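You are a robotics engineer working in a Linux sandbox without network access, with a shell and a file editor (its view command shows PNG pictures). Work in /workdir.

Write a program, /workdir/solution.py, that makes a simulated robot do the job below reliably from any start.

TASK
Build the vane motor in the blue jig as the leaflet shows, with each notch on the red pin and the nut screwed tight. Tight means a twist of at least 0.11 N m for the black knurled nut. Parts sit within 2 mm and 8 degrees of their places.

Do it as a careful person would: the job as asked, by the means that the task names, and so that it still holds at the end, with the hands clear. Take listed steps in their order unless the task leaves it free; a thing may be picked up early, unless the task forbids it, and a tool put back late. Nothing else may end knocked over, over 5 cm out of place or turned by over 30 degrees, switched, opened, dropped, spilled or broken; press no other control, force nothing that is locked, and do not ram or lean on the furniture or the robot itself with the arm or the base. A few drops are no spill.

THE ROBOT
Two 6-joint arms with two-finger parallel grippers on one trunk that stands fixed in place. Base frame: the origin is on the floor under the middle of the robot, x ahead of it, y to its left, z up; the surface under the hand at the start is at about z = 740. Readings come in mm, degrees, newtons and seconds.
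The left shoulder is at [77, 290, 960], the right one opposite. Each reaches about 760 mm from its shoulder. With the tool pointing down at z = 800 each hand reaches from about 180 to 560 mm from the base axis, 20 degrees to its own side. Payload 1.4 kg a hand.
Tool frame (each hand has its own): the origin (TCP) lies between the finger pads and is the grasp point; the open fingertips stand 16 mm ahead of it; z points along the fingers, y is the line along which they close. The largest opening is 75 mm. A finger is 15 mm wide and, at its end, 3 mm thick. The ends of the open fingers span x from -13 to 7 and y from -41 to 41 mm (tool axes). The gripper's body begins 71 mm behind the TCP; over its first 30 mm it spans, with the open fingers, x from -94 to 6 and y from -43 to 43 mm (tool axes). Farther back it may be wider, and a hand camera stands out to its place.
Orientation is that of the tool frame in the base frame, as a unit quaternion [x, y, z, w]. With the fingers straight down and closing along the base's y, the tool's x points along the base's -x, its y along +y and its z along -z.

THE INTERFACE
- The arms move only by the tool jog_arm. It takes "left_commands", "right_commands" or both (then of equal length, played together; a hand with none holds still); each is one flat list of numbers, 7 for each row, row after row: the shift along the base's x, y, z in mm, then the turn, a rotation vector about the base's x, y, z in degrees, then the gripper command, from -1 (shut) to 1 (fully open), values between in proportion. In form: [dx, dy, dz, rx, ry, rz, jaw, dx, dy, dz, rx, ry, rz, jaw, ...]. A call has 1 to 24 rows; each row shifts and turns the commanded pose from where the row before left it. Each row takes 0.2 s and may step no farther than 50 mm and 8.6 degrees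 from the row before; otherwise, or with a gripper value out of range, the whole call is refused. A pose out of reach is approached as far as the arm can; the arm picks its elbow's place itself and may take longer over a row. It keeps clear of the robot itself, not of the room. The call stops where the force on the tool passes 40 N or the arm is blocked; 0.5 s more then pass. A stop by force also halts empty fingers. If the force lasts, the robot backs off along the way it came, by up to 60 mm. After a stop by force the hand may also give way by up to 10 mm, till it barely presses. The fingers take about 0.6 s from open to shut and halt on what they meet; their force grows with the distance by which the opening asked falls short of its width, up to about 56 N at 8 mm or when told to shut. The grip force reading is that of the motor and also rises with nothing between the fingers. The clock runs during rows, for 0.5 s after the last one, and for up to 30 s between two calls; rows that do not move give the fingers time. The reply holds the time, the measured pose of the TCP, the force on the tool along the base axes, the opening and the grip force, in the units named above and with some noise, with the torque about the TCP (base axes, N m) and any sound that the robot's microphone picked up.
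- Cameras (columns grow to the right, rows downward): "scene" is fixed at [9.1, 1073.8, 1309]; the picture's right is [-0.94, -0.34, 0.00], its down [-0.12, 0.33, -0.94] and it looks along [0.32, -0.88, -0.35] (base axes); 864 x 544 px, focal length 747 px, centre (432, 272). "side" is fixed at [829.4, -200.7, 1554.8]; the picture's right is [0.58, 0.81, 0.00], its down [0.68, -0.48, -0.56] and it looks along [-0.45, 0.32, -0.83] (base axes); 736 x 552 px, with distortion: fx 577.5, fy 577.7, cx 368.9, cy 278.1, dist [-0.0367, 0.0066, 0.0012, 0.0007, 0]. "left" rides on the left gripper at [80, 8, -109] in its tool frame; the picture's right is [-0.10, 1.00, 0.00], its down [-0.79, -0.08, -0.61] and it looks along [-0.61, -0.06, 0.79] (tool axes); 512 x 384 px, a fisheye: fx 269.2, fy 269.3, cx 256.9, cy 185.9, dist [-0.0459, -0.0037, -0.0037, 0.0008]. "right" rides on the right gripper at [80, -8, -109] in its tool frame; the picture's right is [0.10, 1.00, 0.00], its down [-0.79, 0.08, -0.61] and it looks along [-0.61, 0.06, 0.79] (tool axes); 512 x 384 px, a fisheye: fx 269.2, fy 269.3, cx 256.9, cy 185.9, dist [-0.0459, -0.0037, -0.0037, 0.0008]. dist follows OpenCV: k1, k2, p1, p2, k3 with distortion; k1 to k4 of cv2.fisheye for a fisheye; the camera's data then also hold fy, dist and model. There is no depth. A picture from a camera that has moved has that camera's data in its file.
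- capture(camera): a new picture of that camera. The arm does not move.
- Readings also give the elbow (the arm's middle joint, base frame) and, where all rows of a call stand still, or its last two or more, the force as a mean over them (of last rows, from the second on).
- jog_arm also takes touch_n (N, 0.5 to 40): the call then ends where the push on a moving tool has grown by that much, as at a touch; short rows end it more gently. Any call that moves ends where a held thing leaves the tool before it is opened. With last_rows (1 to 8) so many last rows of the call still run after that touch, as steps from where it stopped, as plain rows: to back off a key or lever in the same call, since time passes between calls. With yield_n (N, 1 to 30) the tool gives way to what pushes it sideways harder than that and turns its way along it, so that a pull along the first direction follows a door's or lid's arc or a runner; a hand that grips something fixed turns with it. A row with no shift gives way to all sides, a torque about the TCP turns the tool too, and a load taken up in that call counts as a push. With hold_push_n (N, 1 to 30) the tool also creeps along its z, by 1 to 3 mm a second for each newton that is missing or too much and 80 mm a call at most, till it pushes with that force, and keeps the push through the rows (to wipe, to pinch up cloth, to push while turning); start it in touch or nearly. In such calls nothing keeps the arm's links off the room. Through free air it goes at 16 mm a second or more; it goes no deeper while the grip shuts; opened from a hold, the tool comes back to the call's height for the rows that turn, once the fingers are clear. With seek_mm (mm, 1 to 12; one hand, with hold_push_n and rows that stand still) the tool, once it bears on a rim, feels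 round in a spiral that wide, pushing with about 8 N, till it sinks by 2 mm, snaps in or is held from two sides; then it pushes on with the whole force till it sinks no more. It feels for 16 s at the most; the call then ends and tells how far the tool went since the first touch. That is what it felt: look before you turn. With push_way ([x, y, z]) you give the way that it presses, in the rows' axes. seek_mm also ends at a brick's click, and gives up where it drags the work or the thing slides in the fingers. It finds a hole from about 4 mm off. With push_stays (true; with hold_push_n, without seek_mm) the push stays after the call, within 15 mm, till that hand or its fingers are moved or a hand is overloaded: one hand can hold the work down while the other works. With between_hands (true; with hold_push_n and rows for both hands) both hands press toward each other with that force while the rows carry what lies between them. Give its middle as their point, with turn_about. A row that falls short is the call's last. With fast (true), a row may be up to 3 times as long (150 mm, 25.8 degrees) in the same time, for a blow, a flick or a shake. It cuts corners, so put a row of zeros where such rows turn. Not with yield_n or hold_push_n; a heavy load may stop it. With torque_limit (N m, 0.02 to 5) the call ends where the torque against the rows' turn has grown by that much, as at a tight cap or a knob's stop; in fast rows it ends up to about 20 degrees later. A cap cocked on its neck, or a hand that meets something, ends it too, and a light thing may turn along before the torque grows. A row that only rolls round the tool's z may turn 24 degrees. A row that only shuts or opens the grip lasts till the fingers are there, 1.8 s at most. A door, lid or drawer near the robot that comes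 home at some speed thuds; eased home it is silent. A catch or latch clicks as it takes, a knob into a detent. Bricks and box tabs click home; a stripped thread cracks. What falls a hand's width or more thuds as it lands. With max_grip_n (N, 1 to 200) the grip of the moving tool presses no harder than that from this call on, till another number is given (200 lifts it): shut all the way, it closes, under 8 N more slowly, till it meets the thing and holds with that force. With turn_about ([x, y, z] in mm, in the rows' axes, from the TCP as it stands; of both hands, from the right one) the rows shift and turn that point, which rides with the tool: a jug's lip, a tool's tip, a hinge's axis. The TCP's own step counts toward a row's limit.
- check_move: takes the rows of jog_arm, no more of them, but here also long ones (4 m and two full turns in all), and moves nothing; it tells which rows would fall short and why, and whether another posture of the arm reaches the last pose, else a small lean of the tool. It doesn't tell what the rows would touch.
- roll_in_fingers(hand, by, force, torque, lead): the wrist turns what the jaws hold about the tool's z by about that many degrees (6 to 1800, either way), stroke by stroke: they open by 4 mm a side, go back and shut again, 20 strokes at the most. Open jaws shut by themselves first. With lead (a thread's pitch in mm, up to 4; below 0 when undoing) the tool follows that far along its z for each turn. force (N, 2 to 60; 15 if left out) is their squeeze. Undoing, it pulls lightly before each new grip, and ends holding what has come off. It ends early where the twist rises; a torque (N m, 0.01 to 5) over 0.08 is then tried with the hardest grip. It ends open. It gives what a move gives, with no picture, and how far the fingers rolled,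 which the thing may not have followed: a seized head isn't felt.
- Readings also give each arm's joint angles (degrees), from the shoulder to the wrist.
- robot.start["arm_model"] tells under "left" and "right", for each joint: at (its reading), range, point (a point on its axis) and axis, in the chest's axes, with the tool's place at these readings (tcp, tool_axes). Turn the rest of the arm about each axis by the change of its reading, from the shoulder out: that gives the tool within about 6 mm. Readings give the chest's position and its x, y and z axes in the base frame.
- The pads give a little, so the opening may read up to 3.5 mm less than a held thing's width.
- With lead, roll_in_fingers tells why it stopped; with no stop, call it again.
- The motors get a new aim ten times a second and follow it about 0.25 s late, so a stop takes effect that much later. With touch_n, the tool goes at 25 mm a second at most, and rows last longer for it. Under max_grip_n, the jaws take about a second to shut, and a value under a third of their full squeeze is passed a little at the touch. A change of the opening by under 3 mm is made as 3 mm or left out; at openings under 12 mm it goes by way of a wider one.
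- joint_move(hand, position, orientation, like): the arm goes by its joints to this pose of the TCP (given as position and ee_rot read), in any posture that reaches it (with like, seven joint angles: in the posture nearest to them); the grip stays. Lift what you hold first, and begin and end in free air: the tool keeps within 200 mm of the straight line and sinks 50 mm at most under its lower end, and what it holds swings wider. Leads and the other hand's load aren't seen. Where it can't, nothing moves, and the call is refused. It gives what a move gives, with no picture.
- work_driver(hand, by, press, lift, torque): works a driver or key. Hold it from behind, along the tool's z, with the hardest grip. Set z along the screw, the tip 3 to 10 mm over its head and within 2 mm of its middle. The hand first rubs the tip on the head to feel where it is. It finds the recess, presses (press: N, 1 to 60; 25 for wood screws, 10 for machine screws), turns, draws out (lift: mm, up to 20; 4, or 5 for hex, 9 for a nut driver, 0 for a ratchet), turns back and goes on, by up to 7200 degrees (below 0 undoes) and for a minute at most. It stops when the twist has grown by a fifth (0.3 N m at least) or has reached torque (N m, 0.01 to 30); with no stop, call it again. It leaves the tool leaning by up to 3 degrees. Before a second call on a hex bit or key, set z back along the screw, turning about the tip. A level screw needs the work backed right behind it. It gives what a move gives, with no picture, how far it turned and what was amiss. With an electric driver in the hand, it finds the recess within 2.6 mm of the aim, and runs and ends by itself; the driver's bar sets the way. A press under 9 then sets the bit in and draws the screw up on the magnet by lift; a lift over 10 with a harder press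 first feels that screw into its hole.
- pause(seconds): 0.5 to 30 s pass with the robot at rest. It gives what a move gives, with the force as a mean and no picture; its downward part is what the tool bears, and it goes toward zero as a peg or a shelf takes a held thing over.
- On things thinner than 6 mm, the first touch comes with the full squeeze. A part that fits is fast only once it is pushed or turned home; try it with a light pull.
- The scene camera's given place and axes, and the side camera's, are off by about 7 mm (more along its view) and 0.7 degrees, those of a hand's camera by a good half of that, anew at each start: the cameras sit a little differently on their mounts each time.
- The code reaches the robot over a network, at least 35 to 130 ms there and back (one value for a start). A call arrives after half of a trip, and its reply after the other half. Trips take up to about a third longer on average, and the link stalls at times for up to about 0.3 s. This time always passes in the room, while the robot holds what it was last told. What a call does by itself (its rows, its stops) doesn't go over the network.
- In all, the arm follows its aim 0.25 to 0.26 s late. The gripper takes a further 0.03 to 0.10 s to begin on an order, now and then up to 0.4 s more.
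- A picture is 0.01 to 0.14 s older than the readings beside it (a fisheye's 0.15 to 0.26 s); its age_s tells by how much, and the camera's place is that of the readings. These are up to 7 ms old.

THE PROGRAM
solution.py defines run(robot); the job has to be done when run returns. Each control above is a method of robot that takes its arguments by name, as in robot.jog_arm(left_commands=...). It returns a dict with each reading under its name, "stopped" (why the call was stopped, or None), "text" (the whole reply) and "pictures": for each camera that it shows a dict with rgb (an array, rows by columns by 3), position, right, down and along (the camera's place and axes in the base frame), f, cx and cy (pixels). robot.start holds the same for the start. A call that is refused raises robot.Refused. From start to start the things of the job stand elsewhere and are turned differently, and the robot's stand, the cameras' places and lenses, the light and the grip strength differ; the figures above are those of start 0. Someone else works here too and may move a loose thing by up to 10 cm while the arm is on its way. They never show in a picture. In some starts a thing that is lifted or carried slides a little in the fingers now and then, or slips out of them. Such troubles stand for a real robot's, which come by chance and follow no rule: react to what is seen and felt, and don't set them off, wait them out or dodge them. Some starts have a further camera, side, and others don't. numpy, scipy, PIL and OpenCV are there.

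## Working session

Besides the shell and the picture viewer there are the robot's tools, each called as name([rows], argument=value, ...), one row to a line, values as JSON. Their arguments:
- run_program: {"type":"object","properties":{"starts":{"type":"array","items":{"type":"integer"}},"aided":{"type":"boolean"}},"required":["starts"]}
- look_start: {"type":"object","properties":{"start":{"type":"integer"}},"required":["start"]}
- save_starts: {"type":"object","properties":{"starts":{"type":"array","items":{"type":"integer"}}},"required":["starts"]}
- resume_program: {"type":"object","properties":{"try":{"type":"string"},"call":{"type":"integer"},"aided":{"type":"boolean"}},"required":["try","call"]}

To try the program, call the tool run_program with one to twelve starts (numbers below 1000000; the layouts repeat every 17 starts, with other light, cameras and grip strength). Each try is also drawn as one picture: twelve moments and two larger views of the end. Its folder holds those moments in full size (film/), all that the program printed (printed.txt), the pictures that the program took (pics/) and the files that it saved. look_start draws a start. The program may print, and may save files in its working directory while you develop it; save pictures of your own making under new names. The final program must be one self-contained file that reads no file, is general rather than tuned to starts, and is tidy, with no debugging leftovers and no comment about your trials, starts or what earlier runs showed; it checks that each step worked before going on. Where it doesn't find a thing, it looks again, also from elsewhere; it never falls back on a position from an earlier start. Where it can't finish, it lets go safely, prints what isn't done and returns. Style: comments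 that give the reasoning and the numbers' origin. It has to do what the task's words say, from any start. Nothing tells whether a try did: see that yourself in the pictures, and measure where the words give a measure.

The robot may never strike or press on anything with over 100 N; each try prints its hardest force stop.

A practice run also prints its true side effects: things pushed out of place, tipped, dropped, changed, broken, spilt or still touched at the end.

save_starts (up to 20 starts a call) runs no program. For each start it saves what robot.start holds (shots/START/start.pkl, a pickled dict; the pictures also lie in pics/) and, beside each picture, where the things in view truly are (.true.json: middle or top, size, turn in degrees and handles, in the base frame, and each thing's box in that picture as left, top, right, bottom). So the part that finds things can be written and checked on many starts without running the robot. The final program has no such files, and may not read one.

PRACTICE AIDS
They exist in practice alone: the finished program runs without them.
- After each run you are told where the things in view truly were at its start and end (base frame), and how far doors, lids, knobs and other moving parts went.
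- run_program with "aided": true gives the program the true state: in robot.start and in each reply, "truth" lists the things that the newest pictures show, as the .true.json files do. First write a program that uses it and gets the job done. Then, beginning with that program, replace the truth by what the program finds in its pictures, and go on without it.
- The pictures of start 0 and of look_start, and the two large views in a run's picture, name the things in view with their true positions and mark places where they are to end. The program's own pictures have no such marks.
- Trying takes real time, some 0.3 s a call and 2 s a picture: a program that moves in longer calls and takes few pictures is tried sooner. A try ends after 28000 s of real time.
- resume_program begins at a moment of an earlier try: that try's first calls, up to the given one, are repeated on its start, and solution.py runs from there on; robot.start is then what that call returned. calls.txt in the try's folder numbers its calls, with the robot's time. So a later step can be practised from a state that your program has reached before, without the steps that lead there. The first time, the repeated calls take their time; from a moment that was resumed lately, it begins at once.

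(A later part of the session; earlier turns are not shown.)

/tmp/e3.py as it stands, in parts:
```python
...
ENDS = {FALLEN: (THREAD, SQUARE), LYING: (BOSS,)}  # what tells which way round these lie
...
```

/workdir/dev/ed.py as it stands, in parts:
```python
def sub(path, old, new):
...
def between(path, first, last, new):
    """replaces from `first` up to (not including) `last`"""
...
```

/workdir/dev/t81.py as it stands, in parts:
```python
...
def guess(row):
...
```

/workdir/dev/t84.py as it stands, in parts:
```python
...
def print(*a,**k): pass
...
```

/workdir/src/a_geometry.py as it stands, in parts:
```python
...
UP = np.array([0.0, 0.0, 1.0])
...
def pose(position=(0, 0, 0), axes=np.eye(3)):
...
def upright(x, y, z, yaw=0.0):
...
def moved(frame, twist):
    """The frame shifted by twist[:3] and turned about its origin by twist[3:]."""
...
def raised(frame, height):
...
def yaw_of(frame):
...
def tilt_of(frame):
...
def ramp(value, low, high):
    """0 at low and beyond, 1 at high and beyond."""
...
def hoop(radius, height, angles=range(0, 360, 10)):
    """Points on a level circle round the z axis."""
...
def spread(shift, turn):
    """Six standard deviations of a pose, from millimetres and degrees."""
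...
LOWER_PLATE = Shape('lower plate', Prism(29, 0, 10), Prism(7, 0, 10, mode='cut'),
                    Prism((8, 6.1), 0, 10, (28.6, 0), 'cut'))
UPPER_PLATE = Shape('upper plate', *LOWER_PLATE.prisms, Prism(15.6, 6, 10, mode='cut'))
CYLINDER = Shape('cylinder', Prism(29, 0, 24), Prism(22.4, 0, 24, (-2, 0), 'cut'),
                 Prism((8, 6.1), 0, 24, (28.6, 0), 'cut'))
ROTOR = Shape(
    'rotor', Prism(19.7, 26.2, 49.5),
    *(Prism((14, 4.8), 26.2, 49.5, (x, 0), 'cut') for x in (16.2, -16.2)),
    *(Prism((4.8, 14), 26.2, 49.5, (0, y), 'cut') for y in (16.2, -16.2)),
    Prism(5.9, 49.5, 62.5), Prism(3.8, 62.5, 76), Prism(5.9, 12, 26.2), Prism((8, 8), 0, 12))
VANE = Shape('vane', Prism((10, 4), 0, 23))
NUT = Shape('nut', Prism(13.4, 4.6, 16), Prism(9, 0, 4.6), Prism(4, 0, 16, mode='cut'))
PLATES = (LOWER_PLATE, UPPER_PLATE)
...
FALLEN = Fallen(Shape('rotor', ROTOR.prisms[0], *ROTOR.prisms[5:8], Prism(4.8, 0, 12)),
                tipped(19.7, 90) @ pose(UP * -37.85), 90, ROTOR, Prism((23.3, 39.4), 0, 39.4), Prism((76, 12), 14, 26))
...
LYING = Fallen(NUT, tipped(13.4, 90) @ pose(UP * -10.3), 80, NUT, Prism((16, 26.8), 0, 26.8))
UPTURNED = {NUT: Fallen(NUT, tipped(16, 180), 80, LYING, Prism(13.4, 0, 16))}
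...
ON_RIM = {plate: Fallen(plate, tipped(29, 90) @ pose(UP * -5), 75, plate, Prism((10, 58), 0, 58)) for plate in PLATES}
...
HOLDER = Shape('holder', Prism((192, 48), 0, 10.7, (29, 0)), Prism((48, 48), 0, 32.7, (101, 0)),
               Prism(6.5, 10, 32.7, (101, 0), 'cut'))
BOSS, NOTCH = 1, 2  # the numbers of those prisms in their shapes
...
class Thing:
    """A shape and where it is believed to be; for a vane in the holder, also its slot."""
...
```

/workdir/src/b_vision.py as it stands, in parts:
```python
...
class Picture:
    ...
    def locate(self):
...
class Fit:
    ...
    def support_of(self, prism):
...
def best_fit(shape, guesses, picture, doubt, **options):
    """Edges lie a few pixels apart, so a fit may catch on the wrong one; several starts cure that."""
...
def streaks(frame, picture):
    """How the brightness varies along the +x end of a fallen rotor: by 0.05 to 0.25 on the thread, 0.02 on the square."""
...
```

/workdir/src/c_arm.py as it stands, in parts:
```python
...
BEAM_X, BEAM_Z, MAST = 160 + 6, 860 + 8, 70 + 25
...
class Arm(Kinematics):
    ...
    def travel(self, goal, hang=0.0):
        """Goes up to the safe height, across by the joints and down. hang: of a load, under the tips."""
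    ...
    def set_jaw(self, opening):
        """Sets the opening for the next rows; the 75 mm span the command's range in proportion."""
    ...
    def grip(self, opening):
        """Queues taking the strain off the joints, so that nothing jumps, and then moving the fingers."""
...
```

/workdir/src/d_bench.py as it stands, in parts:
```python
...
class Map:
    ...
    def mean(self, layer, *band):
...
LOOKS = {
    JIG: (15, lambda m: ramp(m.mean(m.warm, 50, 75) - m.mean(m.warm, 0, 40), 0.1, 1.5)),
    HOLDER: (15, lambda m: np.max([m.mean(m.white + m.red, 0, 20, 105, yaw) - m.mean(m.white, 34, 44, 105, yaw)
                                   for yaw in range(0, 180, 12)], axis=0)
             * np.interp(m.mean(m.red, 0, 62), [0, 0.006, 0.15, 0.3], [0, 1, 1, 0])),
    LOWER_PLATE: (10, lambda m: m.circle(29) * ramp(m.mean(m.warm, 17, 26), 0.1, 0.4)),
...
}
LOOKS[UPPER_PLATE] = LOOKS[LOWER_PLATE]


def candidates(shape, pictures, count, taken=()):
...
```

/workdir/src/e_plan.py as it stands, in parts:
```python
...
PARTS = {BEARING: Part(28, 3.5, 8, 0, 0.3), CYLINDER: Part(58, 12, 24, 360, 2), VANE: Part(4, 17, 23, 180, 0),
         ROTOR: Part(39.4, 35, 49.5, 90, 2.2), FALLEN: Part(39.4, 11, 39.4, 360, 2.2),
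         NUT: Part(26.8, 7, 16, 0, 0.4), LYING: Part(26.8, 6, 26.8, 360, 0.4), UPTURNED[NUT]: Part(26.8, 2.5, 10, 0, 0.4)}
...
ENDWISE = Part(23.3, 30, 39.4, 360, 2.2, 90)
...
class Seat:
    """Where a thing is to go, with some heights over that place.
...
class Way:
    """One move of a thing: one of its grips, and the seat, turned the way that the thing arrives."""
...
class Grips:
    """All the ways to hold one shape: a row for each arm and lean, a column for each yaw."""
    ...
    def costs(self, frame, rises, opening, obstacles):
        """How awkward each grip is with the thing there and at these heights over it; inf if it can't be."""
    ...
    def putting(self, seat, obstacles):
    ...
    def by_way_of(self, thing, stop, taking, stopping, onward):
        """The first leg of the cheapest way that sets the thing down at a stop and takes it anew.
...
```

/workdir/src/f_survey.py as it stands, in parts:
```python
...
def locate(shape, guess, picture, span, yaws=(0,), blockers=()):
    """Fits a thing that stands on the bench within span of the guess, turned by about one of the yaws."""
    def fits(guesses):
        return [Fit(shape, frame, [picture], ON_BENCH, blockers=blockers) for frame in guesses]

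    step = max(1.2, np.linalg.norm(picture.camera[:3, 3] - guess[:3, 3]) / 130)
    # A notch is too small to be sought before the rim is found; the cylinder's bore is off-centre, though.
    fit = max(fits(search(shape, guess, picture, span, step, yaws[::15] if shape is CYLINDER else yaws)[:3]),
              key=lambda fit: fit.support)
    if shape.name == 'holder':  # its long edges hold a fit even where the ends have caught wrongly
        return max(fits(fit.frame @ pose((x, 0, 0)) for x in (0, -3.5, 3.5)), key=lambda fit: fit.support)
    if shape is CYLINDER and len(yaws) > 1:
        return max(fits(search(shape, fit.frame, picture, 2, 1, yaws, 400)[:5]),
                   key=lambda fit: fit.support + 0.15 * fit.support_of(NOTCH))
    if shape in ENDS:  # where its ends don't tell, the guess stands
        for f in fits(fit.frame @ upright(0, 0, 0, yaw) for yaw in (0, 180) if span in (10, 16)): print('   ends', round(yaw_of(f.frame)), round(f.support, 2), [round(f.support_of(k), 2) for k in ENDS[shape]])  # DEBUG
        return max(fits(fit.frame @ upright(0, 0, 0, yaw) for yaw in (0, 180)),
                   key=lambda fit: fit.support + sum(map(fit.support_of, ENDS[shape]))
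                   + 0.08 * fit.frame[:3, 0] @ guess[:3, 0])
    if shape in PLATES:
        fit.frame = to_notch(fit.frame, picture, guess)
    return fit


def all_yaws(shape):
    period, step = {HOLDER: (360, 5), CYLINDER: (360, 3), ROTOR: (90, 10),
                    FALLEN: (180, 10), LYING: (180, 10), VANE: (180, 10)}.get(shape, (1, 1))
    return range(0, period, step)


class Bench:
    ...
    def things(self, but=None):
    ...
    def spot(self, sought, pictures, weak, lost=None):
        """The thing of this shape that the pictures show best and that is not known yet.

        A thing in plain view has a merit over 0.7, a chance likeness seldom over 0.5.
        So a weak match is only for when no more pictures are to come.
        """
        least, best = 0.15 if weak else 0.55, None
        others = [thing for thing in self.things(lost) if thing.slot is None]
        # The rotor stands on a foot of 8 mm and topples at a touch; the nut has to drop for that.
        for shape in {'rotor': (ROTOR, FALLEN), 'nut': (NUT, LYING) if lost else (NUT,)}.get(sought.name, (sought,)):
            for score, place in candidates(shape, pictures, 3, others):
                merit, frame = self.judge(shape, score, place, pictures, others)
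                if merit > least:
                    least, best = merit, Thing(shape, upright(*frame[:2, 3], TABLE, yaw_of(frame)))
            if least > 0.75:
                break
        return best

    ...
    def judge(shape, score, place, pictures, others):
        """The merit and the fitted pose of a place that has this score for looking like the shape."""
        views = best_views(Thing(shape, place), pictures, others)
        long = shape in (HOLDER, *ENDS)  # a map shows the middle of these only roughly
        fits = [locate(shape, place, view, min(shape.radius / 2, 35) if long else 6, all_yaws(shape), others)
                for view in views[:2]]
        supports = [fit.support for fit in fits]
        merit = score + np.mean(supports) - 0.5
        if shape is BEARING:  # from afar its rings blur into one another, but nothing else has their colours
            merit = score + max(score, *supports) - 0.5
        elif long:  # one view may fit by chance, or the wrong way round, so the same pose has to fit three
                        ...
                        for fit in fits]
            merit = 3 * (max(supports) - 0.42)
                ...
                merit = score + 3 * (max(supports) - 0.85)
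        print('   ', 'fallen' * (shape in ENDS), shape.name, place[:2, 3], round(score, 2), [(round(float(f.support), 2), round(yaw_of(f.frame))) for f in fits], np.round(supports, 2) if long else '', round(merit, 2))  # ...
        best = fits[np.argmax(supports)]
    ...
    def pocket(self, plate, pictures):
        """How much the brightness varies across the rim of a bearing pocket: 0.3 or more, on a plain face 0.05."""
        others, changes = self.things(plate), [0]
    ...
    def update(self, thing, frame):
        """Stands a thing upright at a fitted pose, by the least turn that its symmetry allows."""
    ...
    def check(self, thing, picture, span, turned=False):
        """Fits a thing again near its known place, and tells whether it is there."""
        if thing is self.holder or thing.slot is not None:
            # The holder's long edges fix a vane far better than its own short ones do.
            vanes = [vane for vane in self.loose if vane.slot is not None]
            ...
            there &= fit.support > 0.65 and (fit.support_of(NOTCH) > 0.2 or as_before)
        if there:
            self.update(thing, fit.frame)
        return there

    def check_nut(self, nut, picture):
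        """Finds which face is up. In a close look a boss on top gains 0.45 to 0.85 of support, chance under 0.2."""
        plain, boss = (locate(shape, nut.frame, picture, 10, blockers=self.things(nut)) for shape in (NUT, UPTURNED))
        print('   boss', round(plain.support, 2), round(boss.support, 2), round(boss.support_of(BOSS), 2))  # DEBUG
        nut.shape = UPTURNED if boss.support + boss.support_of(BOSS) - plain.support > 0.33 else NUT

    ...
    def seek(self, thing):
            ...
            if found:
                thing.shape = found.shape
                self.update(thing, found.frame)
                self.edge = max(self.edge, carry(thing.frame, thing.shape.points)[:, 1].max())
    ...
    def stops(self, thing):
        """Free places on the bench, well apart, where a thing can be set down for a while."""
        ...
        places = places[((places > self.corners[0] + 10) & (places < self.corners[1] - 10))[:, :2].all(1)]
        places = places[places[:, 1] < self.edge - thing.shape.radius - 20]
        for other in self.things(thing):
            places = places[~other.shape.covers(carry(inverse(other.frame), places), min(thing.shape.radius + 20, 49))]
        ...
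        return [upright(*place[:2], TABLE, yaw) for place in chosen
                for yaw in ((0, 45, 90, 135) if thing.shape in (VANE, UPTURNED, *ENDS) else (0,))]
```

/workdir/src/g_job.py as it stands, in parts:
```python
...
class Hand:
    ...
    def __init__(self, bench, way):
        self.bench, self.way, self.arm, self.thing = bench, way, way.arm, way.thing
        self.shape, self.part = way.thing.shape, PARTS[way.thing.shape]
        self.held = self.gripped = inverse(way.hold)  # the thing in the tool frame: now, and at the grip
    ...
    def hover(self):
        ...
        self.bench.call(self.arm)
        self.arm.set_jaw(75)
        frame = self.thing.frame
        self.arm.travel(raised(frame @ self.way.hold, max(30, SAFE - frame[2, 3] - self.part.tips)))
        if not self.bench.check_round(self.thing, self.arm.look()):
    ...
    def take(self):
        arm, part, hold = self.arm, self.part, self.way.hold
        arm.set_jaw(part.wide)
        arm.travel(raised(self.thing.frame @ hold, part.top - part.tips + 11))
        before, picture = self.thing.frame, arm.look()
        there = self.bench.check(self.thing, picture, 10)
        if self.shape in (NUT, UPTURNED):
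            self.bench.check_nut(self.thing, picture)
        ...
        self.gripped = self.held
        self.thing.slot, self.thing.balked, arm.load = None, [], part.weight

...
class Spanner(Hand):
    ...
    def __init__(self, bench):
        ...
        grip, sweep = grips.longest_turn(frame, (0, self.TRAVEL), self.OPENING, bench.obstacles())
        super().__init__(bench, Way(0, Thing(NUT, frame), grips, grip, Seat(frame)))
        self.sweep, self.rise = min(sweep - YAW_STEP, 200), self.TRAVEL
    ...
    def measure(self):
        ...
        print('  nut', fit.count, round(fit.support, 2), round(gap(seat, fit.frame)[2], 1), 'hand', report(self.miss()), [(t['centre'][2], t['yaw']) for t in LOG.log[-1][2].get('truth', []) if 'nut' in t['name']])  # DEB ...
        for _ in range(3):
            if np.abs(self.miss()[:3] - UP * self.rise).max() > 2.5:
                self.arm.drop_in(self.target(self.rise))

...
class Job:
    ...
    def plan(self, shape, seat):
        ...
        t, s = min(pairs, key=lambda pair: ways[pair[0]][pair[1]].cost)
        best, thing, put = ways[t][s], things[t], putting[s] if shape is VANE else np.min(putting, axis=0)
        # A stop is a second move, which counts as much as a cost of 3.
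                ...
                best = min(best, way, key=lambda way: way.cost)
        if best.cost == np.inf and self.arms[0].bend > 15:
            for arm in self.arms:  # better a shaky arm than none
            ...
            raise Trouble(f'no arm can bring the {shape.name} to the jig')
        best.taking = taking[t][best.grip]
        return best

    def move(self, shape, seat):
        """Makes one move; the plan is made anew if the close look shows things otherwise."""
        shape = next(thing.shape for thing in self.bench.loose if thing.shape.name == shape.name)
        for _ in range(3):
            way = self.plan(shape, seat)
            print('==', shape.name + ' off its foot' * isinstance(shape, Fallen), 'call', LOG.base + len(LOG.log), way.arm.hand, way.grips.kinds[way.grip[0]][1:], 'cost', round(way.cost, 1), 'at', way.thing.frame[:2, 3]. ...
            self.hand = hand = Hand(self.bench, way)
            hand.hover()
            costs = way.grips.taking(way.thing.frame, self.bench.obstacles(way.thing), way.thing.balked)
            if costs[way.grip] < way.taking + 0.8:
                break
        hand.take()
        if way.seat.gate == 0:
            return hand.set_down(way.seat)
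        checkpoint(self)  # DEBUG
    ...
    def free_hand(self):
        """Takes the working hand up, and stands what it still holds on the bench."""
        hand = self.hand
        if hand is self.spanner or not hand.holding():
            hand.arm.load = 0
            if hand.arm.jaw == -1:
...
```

```bash
cd /workdir && cat > /tmp/e2.py <<'E'
exec(open('/workdir/dev/ed.py').read())
between('f','    if shape in ENDS:  # where its ends','    if shape in PLATES:','''    if shape.on_side:  # where nothing tells which way round it lies, the guess stands
        def sign(fit):
            return 5 * streaks(fit.frame, picture) if shape is FALLEN else fit.support + fit.support_of(BOSS)
        for f in fits(fit.frame @ upright(0, 0, 0, yaw) for yaw in (0, 180) if span in (10, 16)): print('   ends', round(yaw_of(f.frame)), round(f.support, 2), round(sign(f), 2))  # DEBUG
        return max(fits(fit.frame @ upright(0, 0, 0, yaw) for yaw in (0, 180)),
                   key=lambda fit: sign(fit) + 0.08 * fit.frame[:3, 0] @ guess[:3, 0])
''')
sub('f','''    period, step = {HOLDER: (360, 5), CYLINDER: (360, 3), ROTOR: (90, 10),
                    FALLEN: (180, 10), LYING: (180, 10), VANE: (180, 10)}.get(shape, (1, 1))
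    return range(0, period, step)
''','''    """The turns to try for a thing whose yaw is not known; a plate's notch is sought by itself."""
    if shape is VANE or shape.on_side:
        return range(0, 180, 10)
    return {HOLDER: range(0, 360, 5), CYLINDER: range(0, 360, 3), ROTOR: range(0, 90, 10)}.get(shape, (0,))
''')
sub('f','''        # The rotor stands on a foot of 8 mm and topples at a touch; the nut has to drop for that.
        for shape in {'rotor': (ROTOR, FALLEN), 'nut': (NUT, LYING) if lost else (NUT,)}.get(sought.name, (sought,)):
''','''        # The rotor stands on a foot of 8 mm and topples at a touch; the others have to drop for that.
        for shape in (shape for shape in LOOKS if shape.name == sought.name and (lost or shape in (sought, FALLEN))):
''')
sub('f','''        long = shape in (HOLDER, *ENDS)  #''','''        long = shape is HOLDER or shape.on_side  #''')
sub('f',''''fallen' * (shape in ENDS)''',''''fallen' * shape.on_side''')
sub('f','''        plain, boss = (locate(shape, nut.frame, picture, 10, blockers=self.things(nut)) for shape in (NUT, UPTURNED))
''','''        plain, boss = (locate(shape, nut.frame, picture, 10, blockers=self.things(nut)) for shape in (NUT, UPTURNED[NUT]))
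''')
sub('f','nut.shape = UPTURNED if','nut.shape = UPTURNED[NUT] if')
sub('f','''    def check_nut(self''','''    def check_plate(self, plate, picture):
        """Finds which face of a plate is up, and whether one side of it rests on a neighbour."""
        others = self.things(plate)
        fit = locate(LOWER_PLATE, plate.frame, picture, 16, blockers=others)
        top = fit.frame @ pose(10 * UP)
        sight = picture.camera[:3, 3] - top[:3, 3]  # along this a guess can rise and still match the picture
        guesses = [moved(top, tilt * np.r_[29 * sight / sight[2], axis]) @ pose(-10 * UP)
                   for tilt in (0.15, 0.33) for axis in hoop(1, 0, range(0, 360, 60))]
        leaning = best_fit(LOWER_PLATE, guesses, picture, spread([4, 4, 2.5], 5), blockers=others)
        print('   plate', round(fit.support, 2), round(tilt_of(fit.frame), 1), 'leaning', round(leaning.support, 2), round(tilt_of(leaning.frame), 1), leaning.frame[:3, 3].round(1))  # DEBUG
        fit = leaning if leaning.support > fit.support + 0.1 else fit
        if fit.support > 0.55:
            plate.frame, standing = fit.frame, plate.shape.standing
            print('   pocket', round(self.pocket(plate, [picture]), 2))  # DEBUG
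            right = (self.pocket(plate, [picture]) > 0.17) == (standing is UPPER_PLATE)
            plate.shape = standing if right else UPTURNED[standing]

    def check_nut(self''')
sub('f','0.3 or more, on a plain face 0.05.','over 0.25, on a plain face under 0.11.')
sub('f','''        if thing is self.holder or thing.slot is not None:
            # The holder's long''','''        may_lean = thing.strayed and thing.shape.standing in PLATES and not thing.shape.on_side
        if may_lean:
            self.check_plate(thing, picture)
        if thing is self.holder or thing.slot is not None:
            # The holder's long''')
sub('f','''        if there:
            self.update(thing, fit.frame)
''','''        if there and may_lean and tilt_of(fit.frame) > 4:
            thing.frame = fit.frame
        elif there:
            self.update(thing, fit.frame)
''')
sub('f','''                thing.shape = found.shape
''','''                thing.shape, thing.strayed = found.shape, True
''')
sub('f','''        places = places[places[:, 1] < self.edge - thing.shape.radius - 20]
''','''        places = places[(places[:, 0] > BEAM_X + 65) & (places[:, 1] < self.edge - thing.shape.radius - 20)]
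''')
sub('f','''if thing.shape in (VANE, UPTURNED, *ENDS) else''','''if thing.shape is VANE or isinstance(thing.shape, Fallen) else''')
sub('d','''LOOKS[UPPER_PLATE] = LOOKS[LOWER_PLATE]
''','''LOOKS[UPPER_PLATE] = LOOKS[LOWER_PLATE]
LOOKS |= {shape: (29, lambda m: ramp(m.mean(m.warm, 0, 12), 0.1, 0.8)) for shape in ON_RIM.values()}
''')
# ---- job
sub('g','way.thing.shape, PARTS[way.thing.shape]','way.grips.shape, way.grips.part')
sub('g','''        self.arm.set_jaw(75)
        frame = self.thing.frame
''','''        self.arm.set_jaw(self.part.span)
        frame = self.thing.frame
''')
sub('g','''        arm.set_jaw(part.wide)
        arm.travel(raised(self''','''        arm.span = part.span
        arm.set_jaw(part.wide)
        arm.travel(raised(self''')
sub('g','if self.shape in (NUT, UPTURNED):','if self.thing.strayed and self.shape in (NUT, UPTURNED[NUT]):')
sub('g','self.thing.slot, self.thing.balked, arm.load = None, [], part.weight','self.thing.slot, self.thing.balked, arm.load, arm.span = None, [], part.weight, 75')
sub('g','Way(0, Thing(NUT, frame), grips, grip, Seat(frame))','Way(Thing(NUT, frame), grips, grip, Seat(frame))')
between('g','        best, thing, put = ways[t][s]','        if best.cost == np.inf and','''        best = self.relay(ways[t][s], putting[s] if shape is VANE else np.min(putting, axis=0))
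''')
sub('g','''        best.taking = taking[t][best.grip]
        return best
''','''        return best

    def relay(self, best, putting):
        """The way to a stop on the bench that is better than this straight one, or else this one."""
        thing, grips, obstacles = best.thing, best.grips, self.bench.obstacles(best.thing)
        options = [grips, Grips(self.arms, FALLEN, ENDWISE)] if thing.shape is FALLEN else [grips]
        taking = [option.taking(thing.frame, obstacles, thing.balked) for option in options]
        if best.cost > np.min(taking) + putting.min() + 3:
            for stop in self.bench.stops(thing):
                stopping = [option.taking(stop, obstacles) for option in options]
                onward = grips.onward(stopping[0], putting)
                ways = [option.by_way_of(thing, Seat(stop), take, put, onward)
                        for option, take, put in zip(options, taking, stopping)]
                best = min(best, *ways, key=lambda way: way.cost)
        return best
''')
sub('g','''        shape = next(thing.shape for thing in self.bench.loose if thing.shape.name == shape.name)
        for _ in range(3):
''','''        for _ in range(3):
            shape = next(thing.shape for thing in self.bench.loose if thing.shape.name == shape.name)
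''')
sub('g','''            if costs[way.grip] < way.taking + 0.8:''','''            if way.thing.shape is shape and costs[way.grip] < way.taking + 0.8:''')
sub('g','''        hand = self.hand
        if hand is self.spanner or''','''        hand = self.hand
        hand.arm.span = 75
        if hand is self.spanner or''')
sub('g',"way.grips.kinds[way.grip[0]][1:], 'cost'","way.grips.kinds[way.grip[0]][1:], 'endwise' * (way.grips.part is ENDWISE), 'cost'")
E
python3 /tmp/e2.py; python3 build.py; sed -n 1,134p dev/mock.py
```

```text
"""python3 dev/mock.py LAYOUT [key=value...]: flow test on a rough stand-in. slip=shape:when  move=shape  from=file.pkl"""
exec(open('/workdir/dev/off.py').read())
import traceback,copy,os
opt=dict(a.split('=') for a in sys.argv[2:]); L=int(sys.argv[1]); rng=np.random.default_rng(int(opt.get('seed',0)))
COL={JIG:(40,90,200),BEARING:(200,200,200),LOWER_PLATE:(200,160,70),UPPER_PLATE:(200,160,70),CYLINDER:(50,50,55),ROTOR:(170,170,175),VANE:(90,30,20),NUT:(25,25,28),HOLDER:(235,235,230)}
def spans(p,o,d):
    with np.errstate(all='ignore'):
        a,b=(p.foot-o[2])/d[:,2],(p.top-o[2])/d[:,2]; T=[a,b]; q=o[:2]-p.at
        if p.round:
            A=(d[:,:2]**2).sum(1);B=d[:,:2]@q;D=np.sqrt(B*B-A*(q@q-p.half**2)); lo,hi=[(-B-D)/A],[(-B+D)/A]
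        else:
            u,v=(-p.half-q)/d[:,:2],(p.half-q)/d[:,:2]; lo,hi=list(np.minimum(u,v).T),list(np.maximum(u,v).T)
        t0=np.max([np.minimum(a,b)]+lo,0);t1=np.min([np.maximum(a,b)]+hi,0)
        return np.where(t0<t1,t0 if p.mode=='add' else t1,np.inf)
class Mock:
    class Refused(Exception): pass
    def __init__(s):
        st,log,_=pickle.load(open(f'/workdir/runs/{SURVEYS[L]}/log.pkl','rb')); s.start=dict(st); s.clock=0
        s.things=things_of([r.get('truth') for _,_,r in log]); j=ck(SURVEYS[L],len(log)).bench.calibration.jig
        H=[t for t in s.things if t.shape is HOLDER][0]; s.things=[t for t in s.things if t.shape is not VANE]+[Thing(VANE,H.frame@upright(x,0,4,90)) for x in VANE_SLOTS]
        s.jig=upright(round(j[0,3]+6,-1),round(j[1,3],-1),740,90); s.things.append(Thing(JIG,s.jig)); s.H=H; s.A={}; s.fired=set(); s.screw=0
        for h in('left','right'):
            a=s.A[h]=Kinematics(st,h); a.errors=ERROR_SIZES*rng.normal(size=21)*.4; a.q=a.zero.copy(); a.aimq=a.q.copy(); a.cmd=a.chain(a.q)[0]; a.open=75; a.held=None; a.grip=56
            l=st['pictures'][h]; v,u=np.indices((300,512))+.0; x,y=(u-l['cx'])/l['f'],(v-l['cy'])/l['fy']; r=np.hypot(x,y)+1e-9; th=np.linspace(0,1.4,500)
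            th=np.interp(r,th*np.polyval([*l['dist'][::-1],1],th*th),th); a.rays=np.dstack([np.sin(th)*x/r,np.sin(th)*y/r,np.cos(th)])
    def reply(s,**k):
        r=dict(stopped=None,text='',clock=s.clock,**k)
        for h,a in s.A.items():
            T=a.chain(a.q)[0]; r.update({h+'_position':list(T[:3,3].round(1)),h+'_ee_rot':list(Rotation.from_matrix(T[:3,:3]).as_quat()),h+'_joint angles':list(np.insert(np.degrees(a.q),2,0).round(1)),h+'_grip_width':a.open,h+'_finger_force':a.grip,h+'_ft_force':[0,0,0],h+'_mean force':[0,0,0],h+'_ft_torque':[0,0,0]})
        return r
    def floor(s,t,f):
        l=inverse(s.jig)@f; inj=[o for o in s.things if o is not t and o.shape is not JIG and apart(o.frame,s.jig)<25]; n=len(inj)
        if apart(f,s.jig)>45:
            h=inverse(s.H.frame)@f
            if HOLDER.covers(h[:3,3]): return (744 if t.shape is VANE and min(abs(h[0,3]-np.array(VANE_SLOTS)))<2 else 750.7),None
            return 740,None
        if t.shape is VANE:
            R=[o for o in inj if o.shape is ROTOR][0]; sl=min((R.frame@upright(0,0,26.2,y)@pose((14.7,0,0)) for y in range(0,360,90)),key=lambda x:apart(x,f))
            return (774.2,sl) if apart(sl,f)<4 and abs(wrapped(yaw_of(sl)-yaw_of(f),180))<8 and (s.luck or t.frame[2,3]<797) else (797.5,None)
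        seat=STEPS[n][1]; z=740+seat.frame[2,3]; per=PARTS[t.shape].period
        ok=np.hypot(*l[:2,3])<4.5 and (not per or abs(wrapped(yaw_of(l),per))<5) and (s.luck or t.frame[2,3]<z+seat.gate-.5)
        if t.shape is NUT: z=z-min(8,s.screw/360*1.25)
        return (z,s.jig) if ok else (740+seat.frame[2,3]+seat.gate,None)
    def drop(s,a,away=0):
        t=a.held[0]; a.held=None
        if away: t.frame=pose((*rng.normal(size=2)*away,0))@t.frame
        z,c=s.floor(t,t.frame); t.frame=upright(*(t.frame if c is None else c)[:2,3],z,yaw_of(t.frame)); t.c=c
    def row(s,a,row):
        if np.linalg.norm(row[:3])>50 or np.linalg.norm(row[3:6])>8.6 or abs(row[6])>1: raise s.Refused('row %s'%row)
        a.cmd=moved(a.cmd,np.r_[row[:3],np.radians(row[3:6])]); a.aimq,ok=a.solve(a.cmd,a.aimq); assert ok,'unreachable'
        q0=a.q; a.f=getattr(a,'f',a.q); aim=a.aimq-(PARTS[a.held[0].shape].weight if a.held else 0)*a.chain(a.q)[1][2]/STIFFNESS; want=np.clip(a.f,aim-TRAIL*.9,aim+TRAIL*.9); a.f=a.f+(want-a.f)*[1,1,1,.55,.55,.55]; a.q=a.f.copy()
        w=(row[6]+1)*37.5; T=a.truly(a.q)
        if a.held and w>a.open: s.drop(a)
        if a.held:
            t,G=a.held; f=T@G; z,c=s.floor(t,f)
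            if t.shape is NUT and c is not None and t.frame[2,3]<z+3:
                d=-wrapped(yaw_of(f)-yaw_of(t.frame))
                if s.screw+d>2304 and d>0: a.q[5]=q0[5]; s.tight=True
                else: s.screw=max(0,s.screw+d)
            if getattr(t,'c',None) is not None and t.frame[2,3]<s.floor(t,pose((6,6,0))@t.c)[0]-.5:
                a.q=a.joints_for(pose((*(t.c[:2,3]-f[:2,3]),0))@T)[0]; T=a.truly(a.q); f=T@G; z,c=s.floor(t,f)
            if f[2,3]<z<t.frame[2,3]+8:
                a.q[1]+=(z-f[2,3])/a.chain(a.q)[1][2,1]
                if c is None: a.f=a.q.copy()
                else: T=a.truly(a.q); a.q=a.joints_for(pose((*(c[:2,3]-(T@G)[:2,3]),0))@T)[0]
            t.frame=a.truly(a.q)@G; t.c=c
            key=t.shape.name.split()[-1]
            if opt.get('slip')==key and key not in s.fired and t.frame[2,3]>790: s.fired.add(key); s.drop(a,15); print('MOCK slipped',t.frame[:3,3]); a.open=0
        elif w<a.open:
            for t in s.things:
                G=inverse(T)@t.frame
                if t.shape in PARTS:
                    p=PARTS[t.shape]; m=carry(G,[0,0,min(p.top,p.tips+2)])
                    if abs(m[0])<10 and abs(m[1])<a.open/2-p.width/2+2 and 0<m[2]<18.5 and w<p.width<a.open+2:
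                        G[1,3]=0; a.held=t,G; w=p.width-1.3; t.c=None; break
            a.open=w
        else: a.open=w
        if not a.held and a.open<75:
            for t in s.things:
                if t.shape is not VANE and Fingers(a.open).clearance(carry(inverse(T)@t.frame,t.shape.points))<-2.5 and ('hit',id(t)) not in s.fired: s.fired.add(('hit',id(t))); print('MOCK hit',t.shape.name)
        if 'move' in opt and 'move' not in s.fired and s.calls>=35:
            t=[t for t in s.things if t.shape.name.split()[-1]==opt['move']][0]; s.fired.add('move')
            while True:
                f=pose((*rng.uniform(-70,70,2),0))@t.frame
                if not any(o.shape.covers(carry(inverse(o.frame)@f,t.shape.points),5).any() for o in s.things if o is not t): break
            t.frame=f@upright(0,0,0,40); print('MOCK moved',f[:3,3])
    calls=0
    def jog_arm(s,left_commands=None,right_commands=None,**k):
        s.calls+=1; s.luck=rng.random()<.6
        for h,c in(('left',left_commands),('right',right_commands)):
            if c is not None:
                rows=np.reshape(c,(-1,7)); assert 1<=len(rows)<=24 and np.isfinite(rows).all(); s.A[h].grip=min(56,k.get('max_grip_n',s.A[h].grip))
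                for r in [*rows]+[np.r_[np.zeros(6),rows[-1,6]]]*3: 
                    s.tight=False; s.row(s.A[h],r); s.clock+=.2
                    if s.tight and 'torque_limit' in k:
                        a=s.A[h]; a.f=a.q.copy(); a.cmd=a.chain(a.q)[0]; r=s.reply(); r['stopped']='the torque grew'; return r
        return s.reply()
    def pause(s,seconds): s.calls+=1; s.clock+=seconds; return s.reply()
    def joint_move(s,hand,position,orientation,like=None):
        s.calls+=1; a=s.A[hand]; a.cmd=pose(position,Rotation.from_quat(orientation).as_matrix()); return s.reply()
    def capture(s,camera):
        s.calls+=1; a=s.A[camera]; T=a.truly(a.q); C=T@a.eye(); D=a.rays@C[:3,:3].T; im=np.zeros((384,512,3),np.float32); im[:]=(95,125,105); Z=np.full((300,512),np.inf)
        for t in s.things:
            I=inverse(t.frame); o=carry(I,C[:3,3]); mid=carry(t.frame,(t.shape.low+t.shape.high)/2)-C[:3,3]; R=np.linalg.norm(t.shape.high-t.shape.low)/2
            sel=np.nonzero(D@mid>np.sqrt(max(0,mid@mid-R*R))); d=D[sel]@I[:3,:3].T
            if not len(d): continue
            best=np.full(len(d),np.inf)
            for p in t.shape.prisms:
                if p.mode=='paint': continue
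                tt=spans(p,o,d); k=np.flatnonzero((tt<best)&(tt>0)); k=k[t.shape.holds(o+d[k]*(tt[k,None]+.01))]; best[k]=tt[k]
            k=best<Z[sel]; P=o+d[k]*(best[k,None]+.01); c=np.tile(np.float32(COL[t.shape]),(len(P),1)); r=np.hypot(P[:,0],P[:,1])
            top=~t.shape.holds(P+[0,0,.03]); side=~t.shape.holds(P+[.03,0,0])|~t.shape.holds(P-[.03,0,0])
            if t.shape is BEARING: c[top&(r>8.4)&(r<11.8)]=(230,120,70)
            if t.shape is JIG: c[P[:,2]>23.9]=(190,190,190); c[(P[:,2]>23.9)&(P[:,0]>0)]=(210,30,30)
            c*=np.where(top,.78+.22*np.cos(P[:,2]*.9)**2,np.where(side,.5,.62))[:,None]; ix=sel[0][k],sel[1][k]; im[ix]=c; Z[ix]=best[k]
        P=Picture.__new__(Picture); P.lens=s.start['pictures'][camera]; im=im.astype(np.uint8)
        for side in(1,-1):
            co=P.through_lens(carry(inverse(a.eye()),Fingers(a.open).corners(side)))
            for k in range(0,len(co)-3,3): cv2.fillConvexPoly(im,cv2.convexHull(np.int32(co[k:k+6]*16)),(30,30,32),8,4)
        im=np.clip(cv2.GaussianBlur(im.astype(np.float32),(0,0),.7)+rng.normal(size=im.shape)*1.2,0,255).astype(np.uint8); s.last=im
        return {'pictures':{camera:dict(P.lens,rgb=im)}}
class LOG: notes=[];log=[(0,0,{})];base=0
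RESUME=None
def checkpoint(job): pass
def _sf(self,p):
    p.locate(); a=M.A[p.arm.hand]
    class F: frame=p.camera@inverse(a.eye()); information=np.diag(1/spread(.1,.1)**2)
    self.add(p,F,False)
Calibration.see_fingers=_sf
M=Mock(); M.log=LOG.log; t0=time.time()
try: run(M)
except BaseException: traceback.print_exc()
print('MOCK calls',M.calls,'clock',round(M.clock),'cpu',round(time.time()-t0),'screw',round(M.screw),[(t.shape.name,(inverse(M.jig)@t.frame)[:3,3].round().tolist()) for t in M.things if apart(t.frame,M.jig)<30])
cv2.imwrite('/workdir/pics/mock.png',M.last[...,::-1])
```

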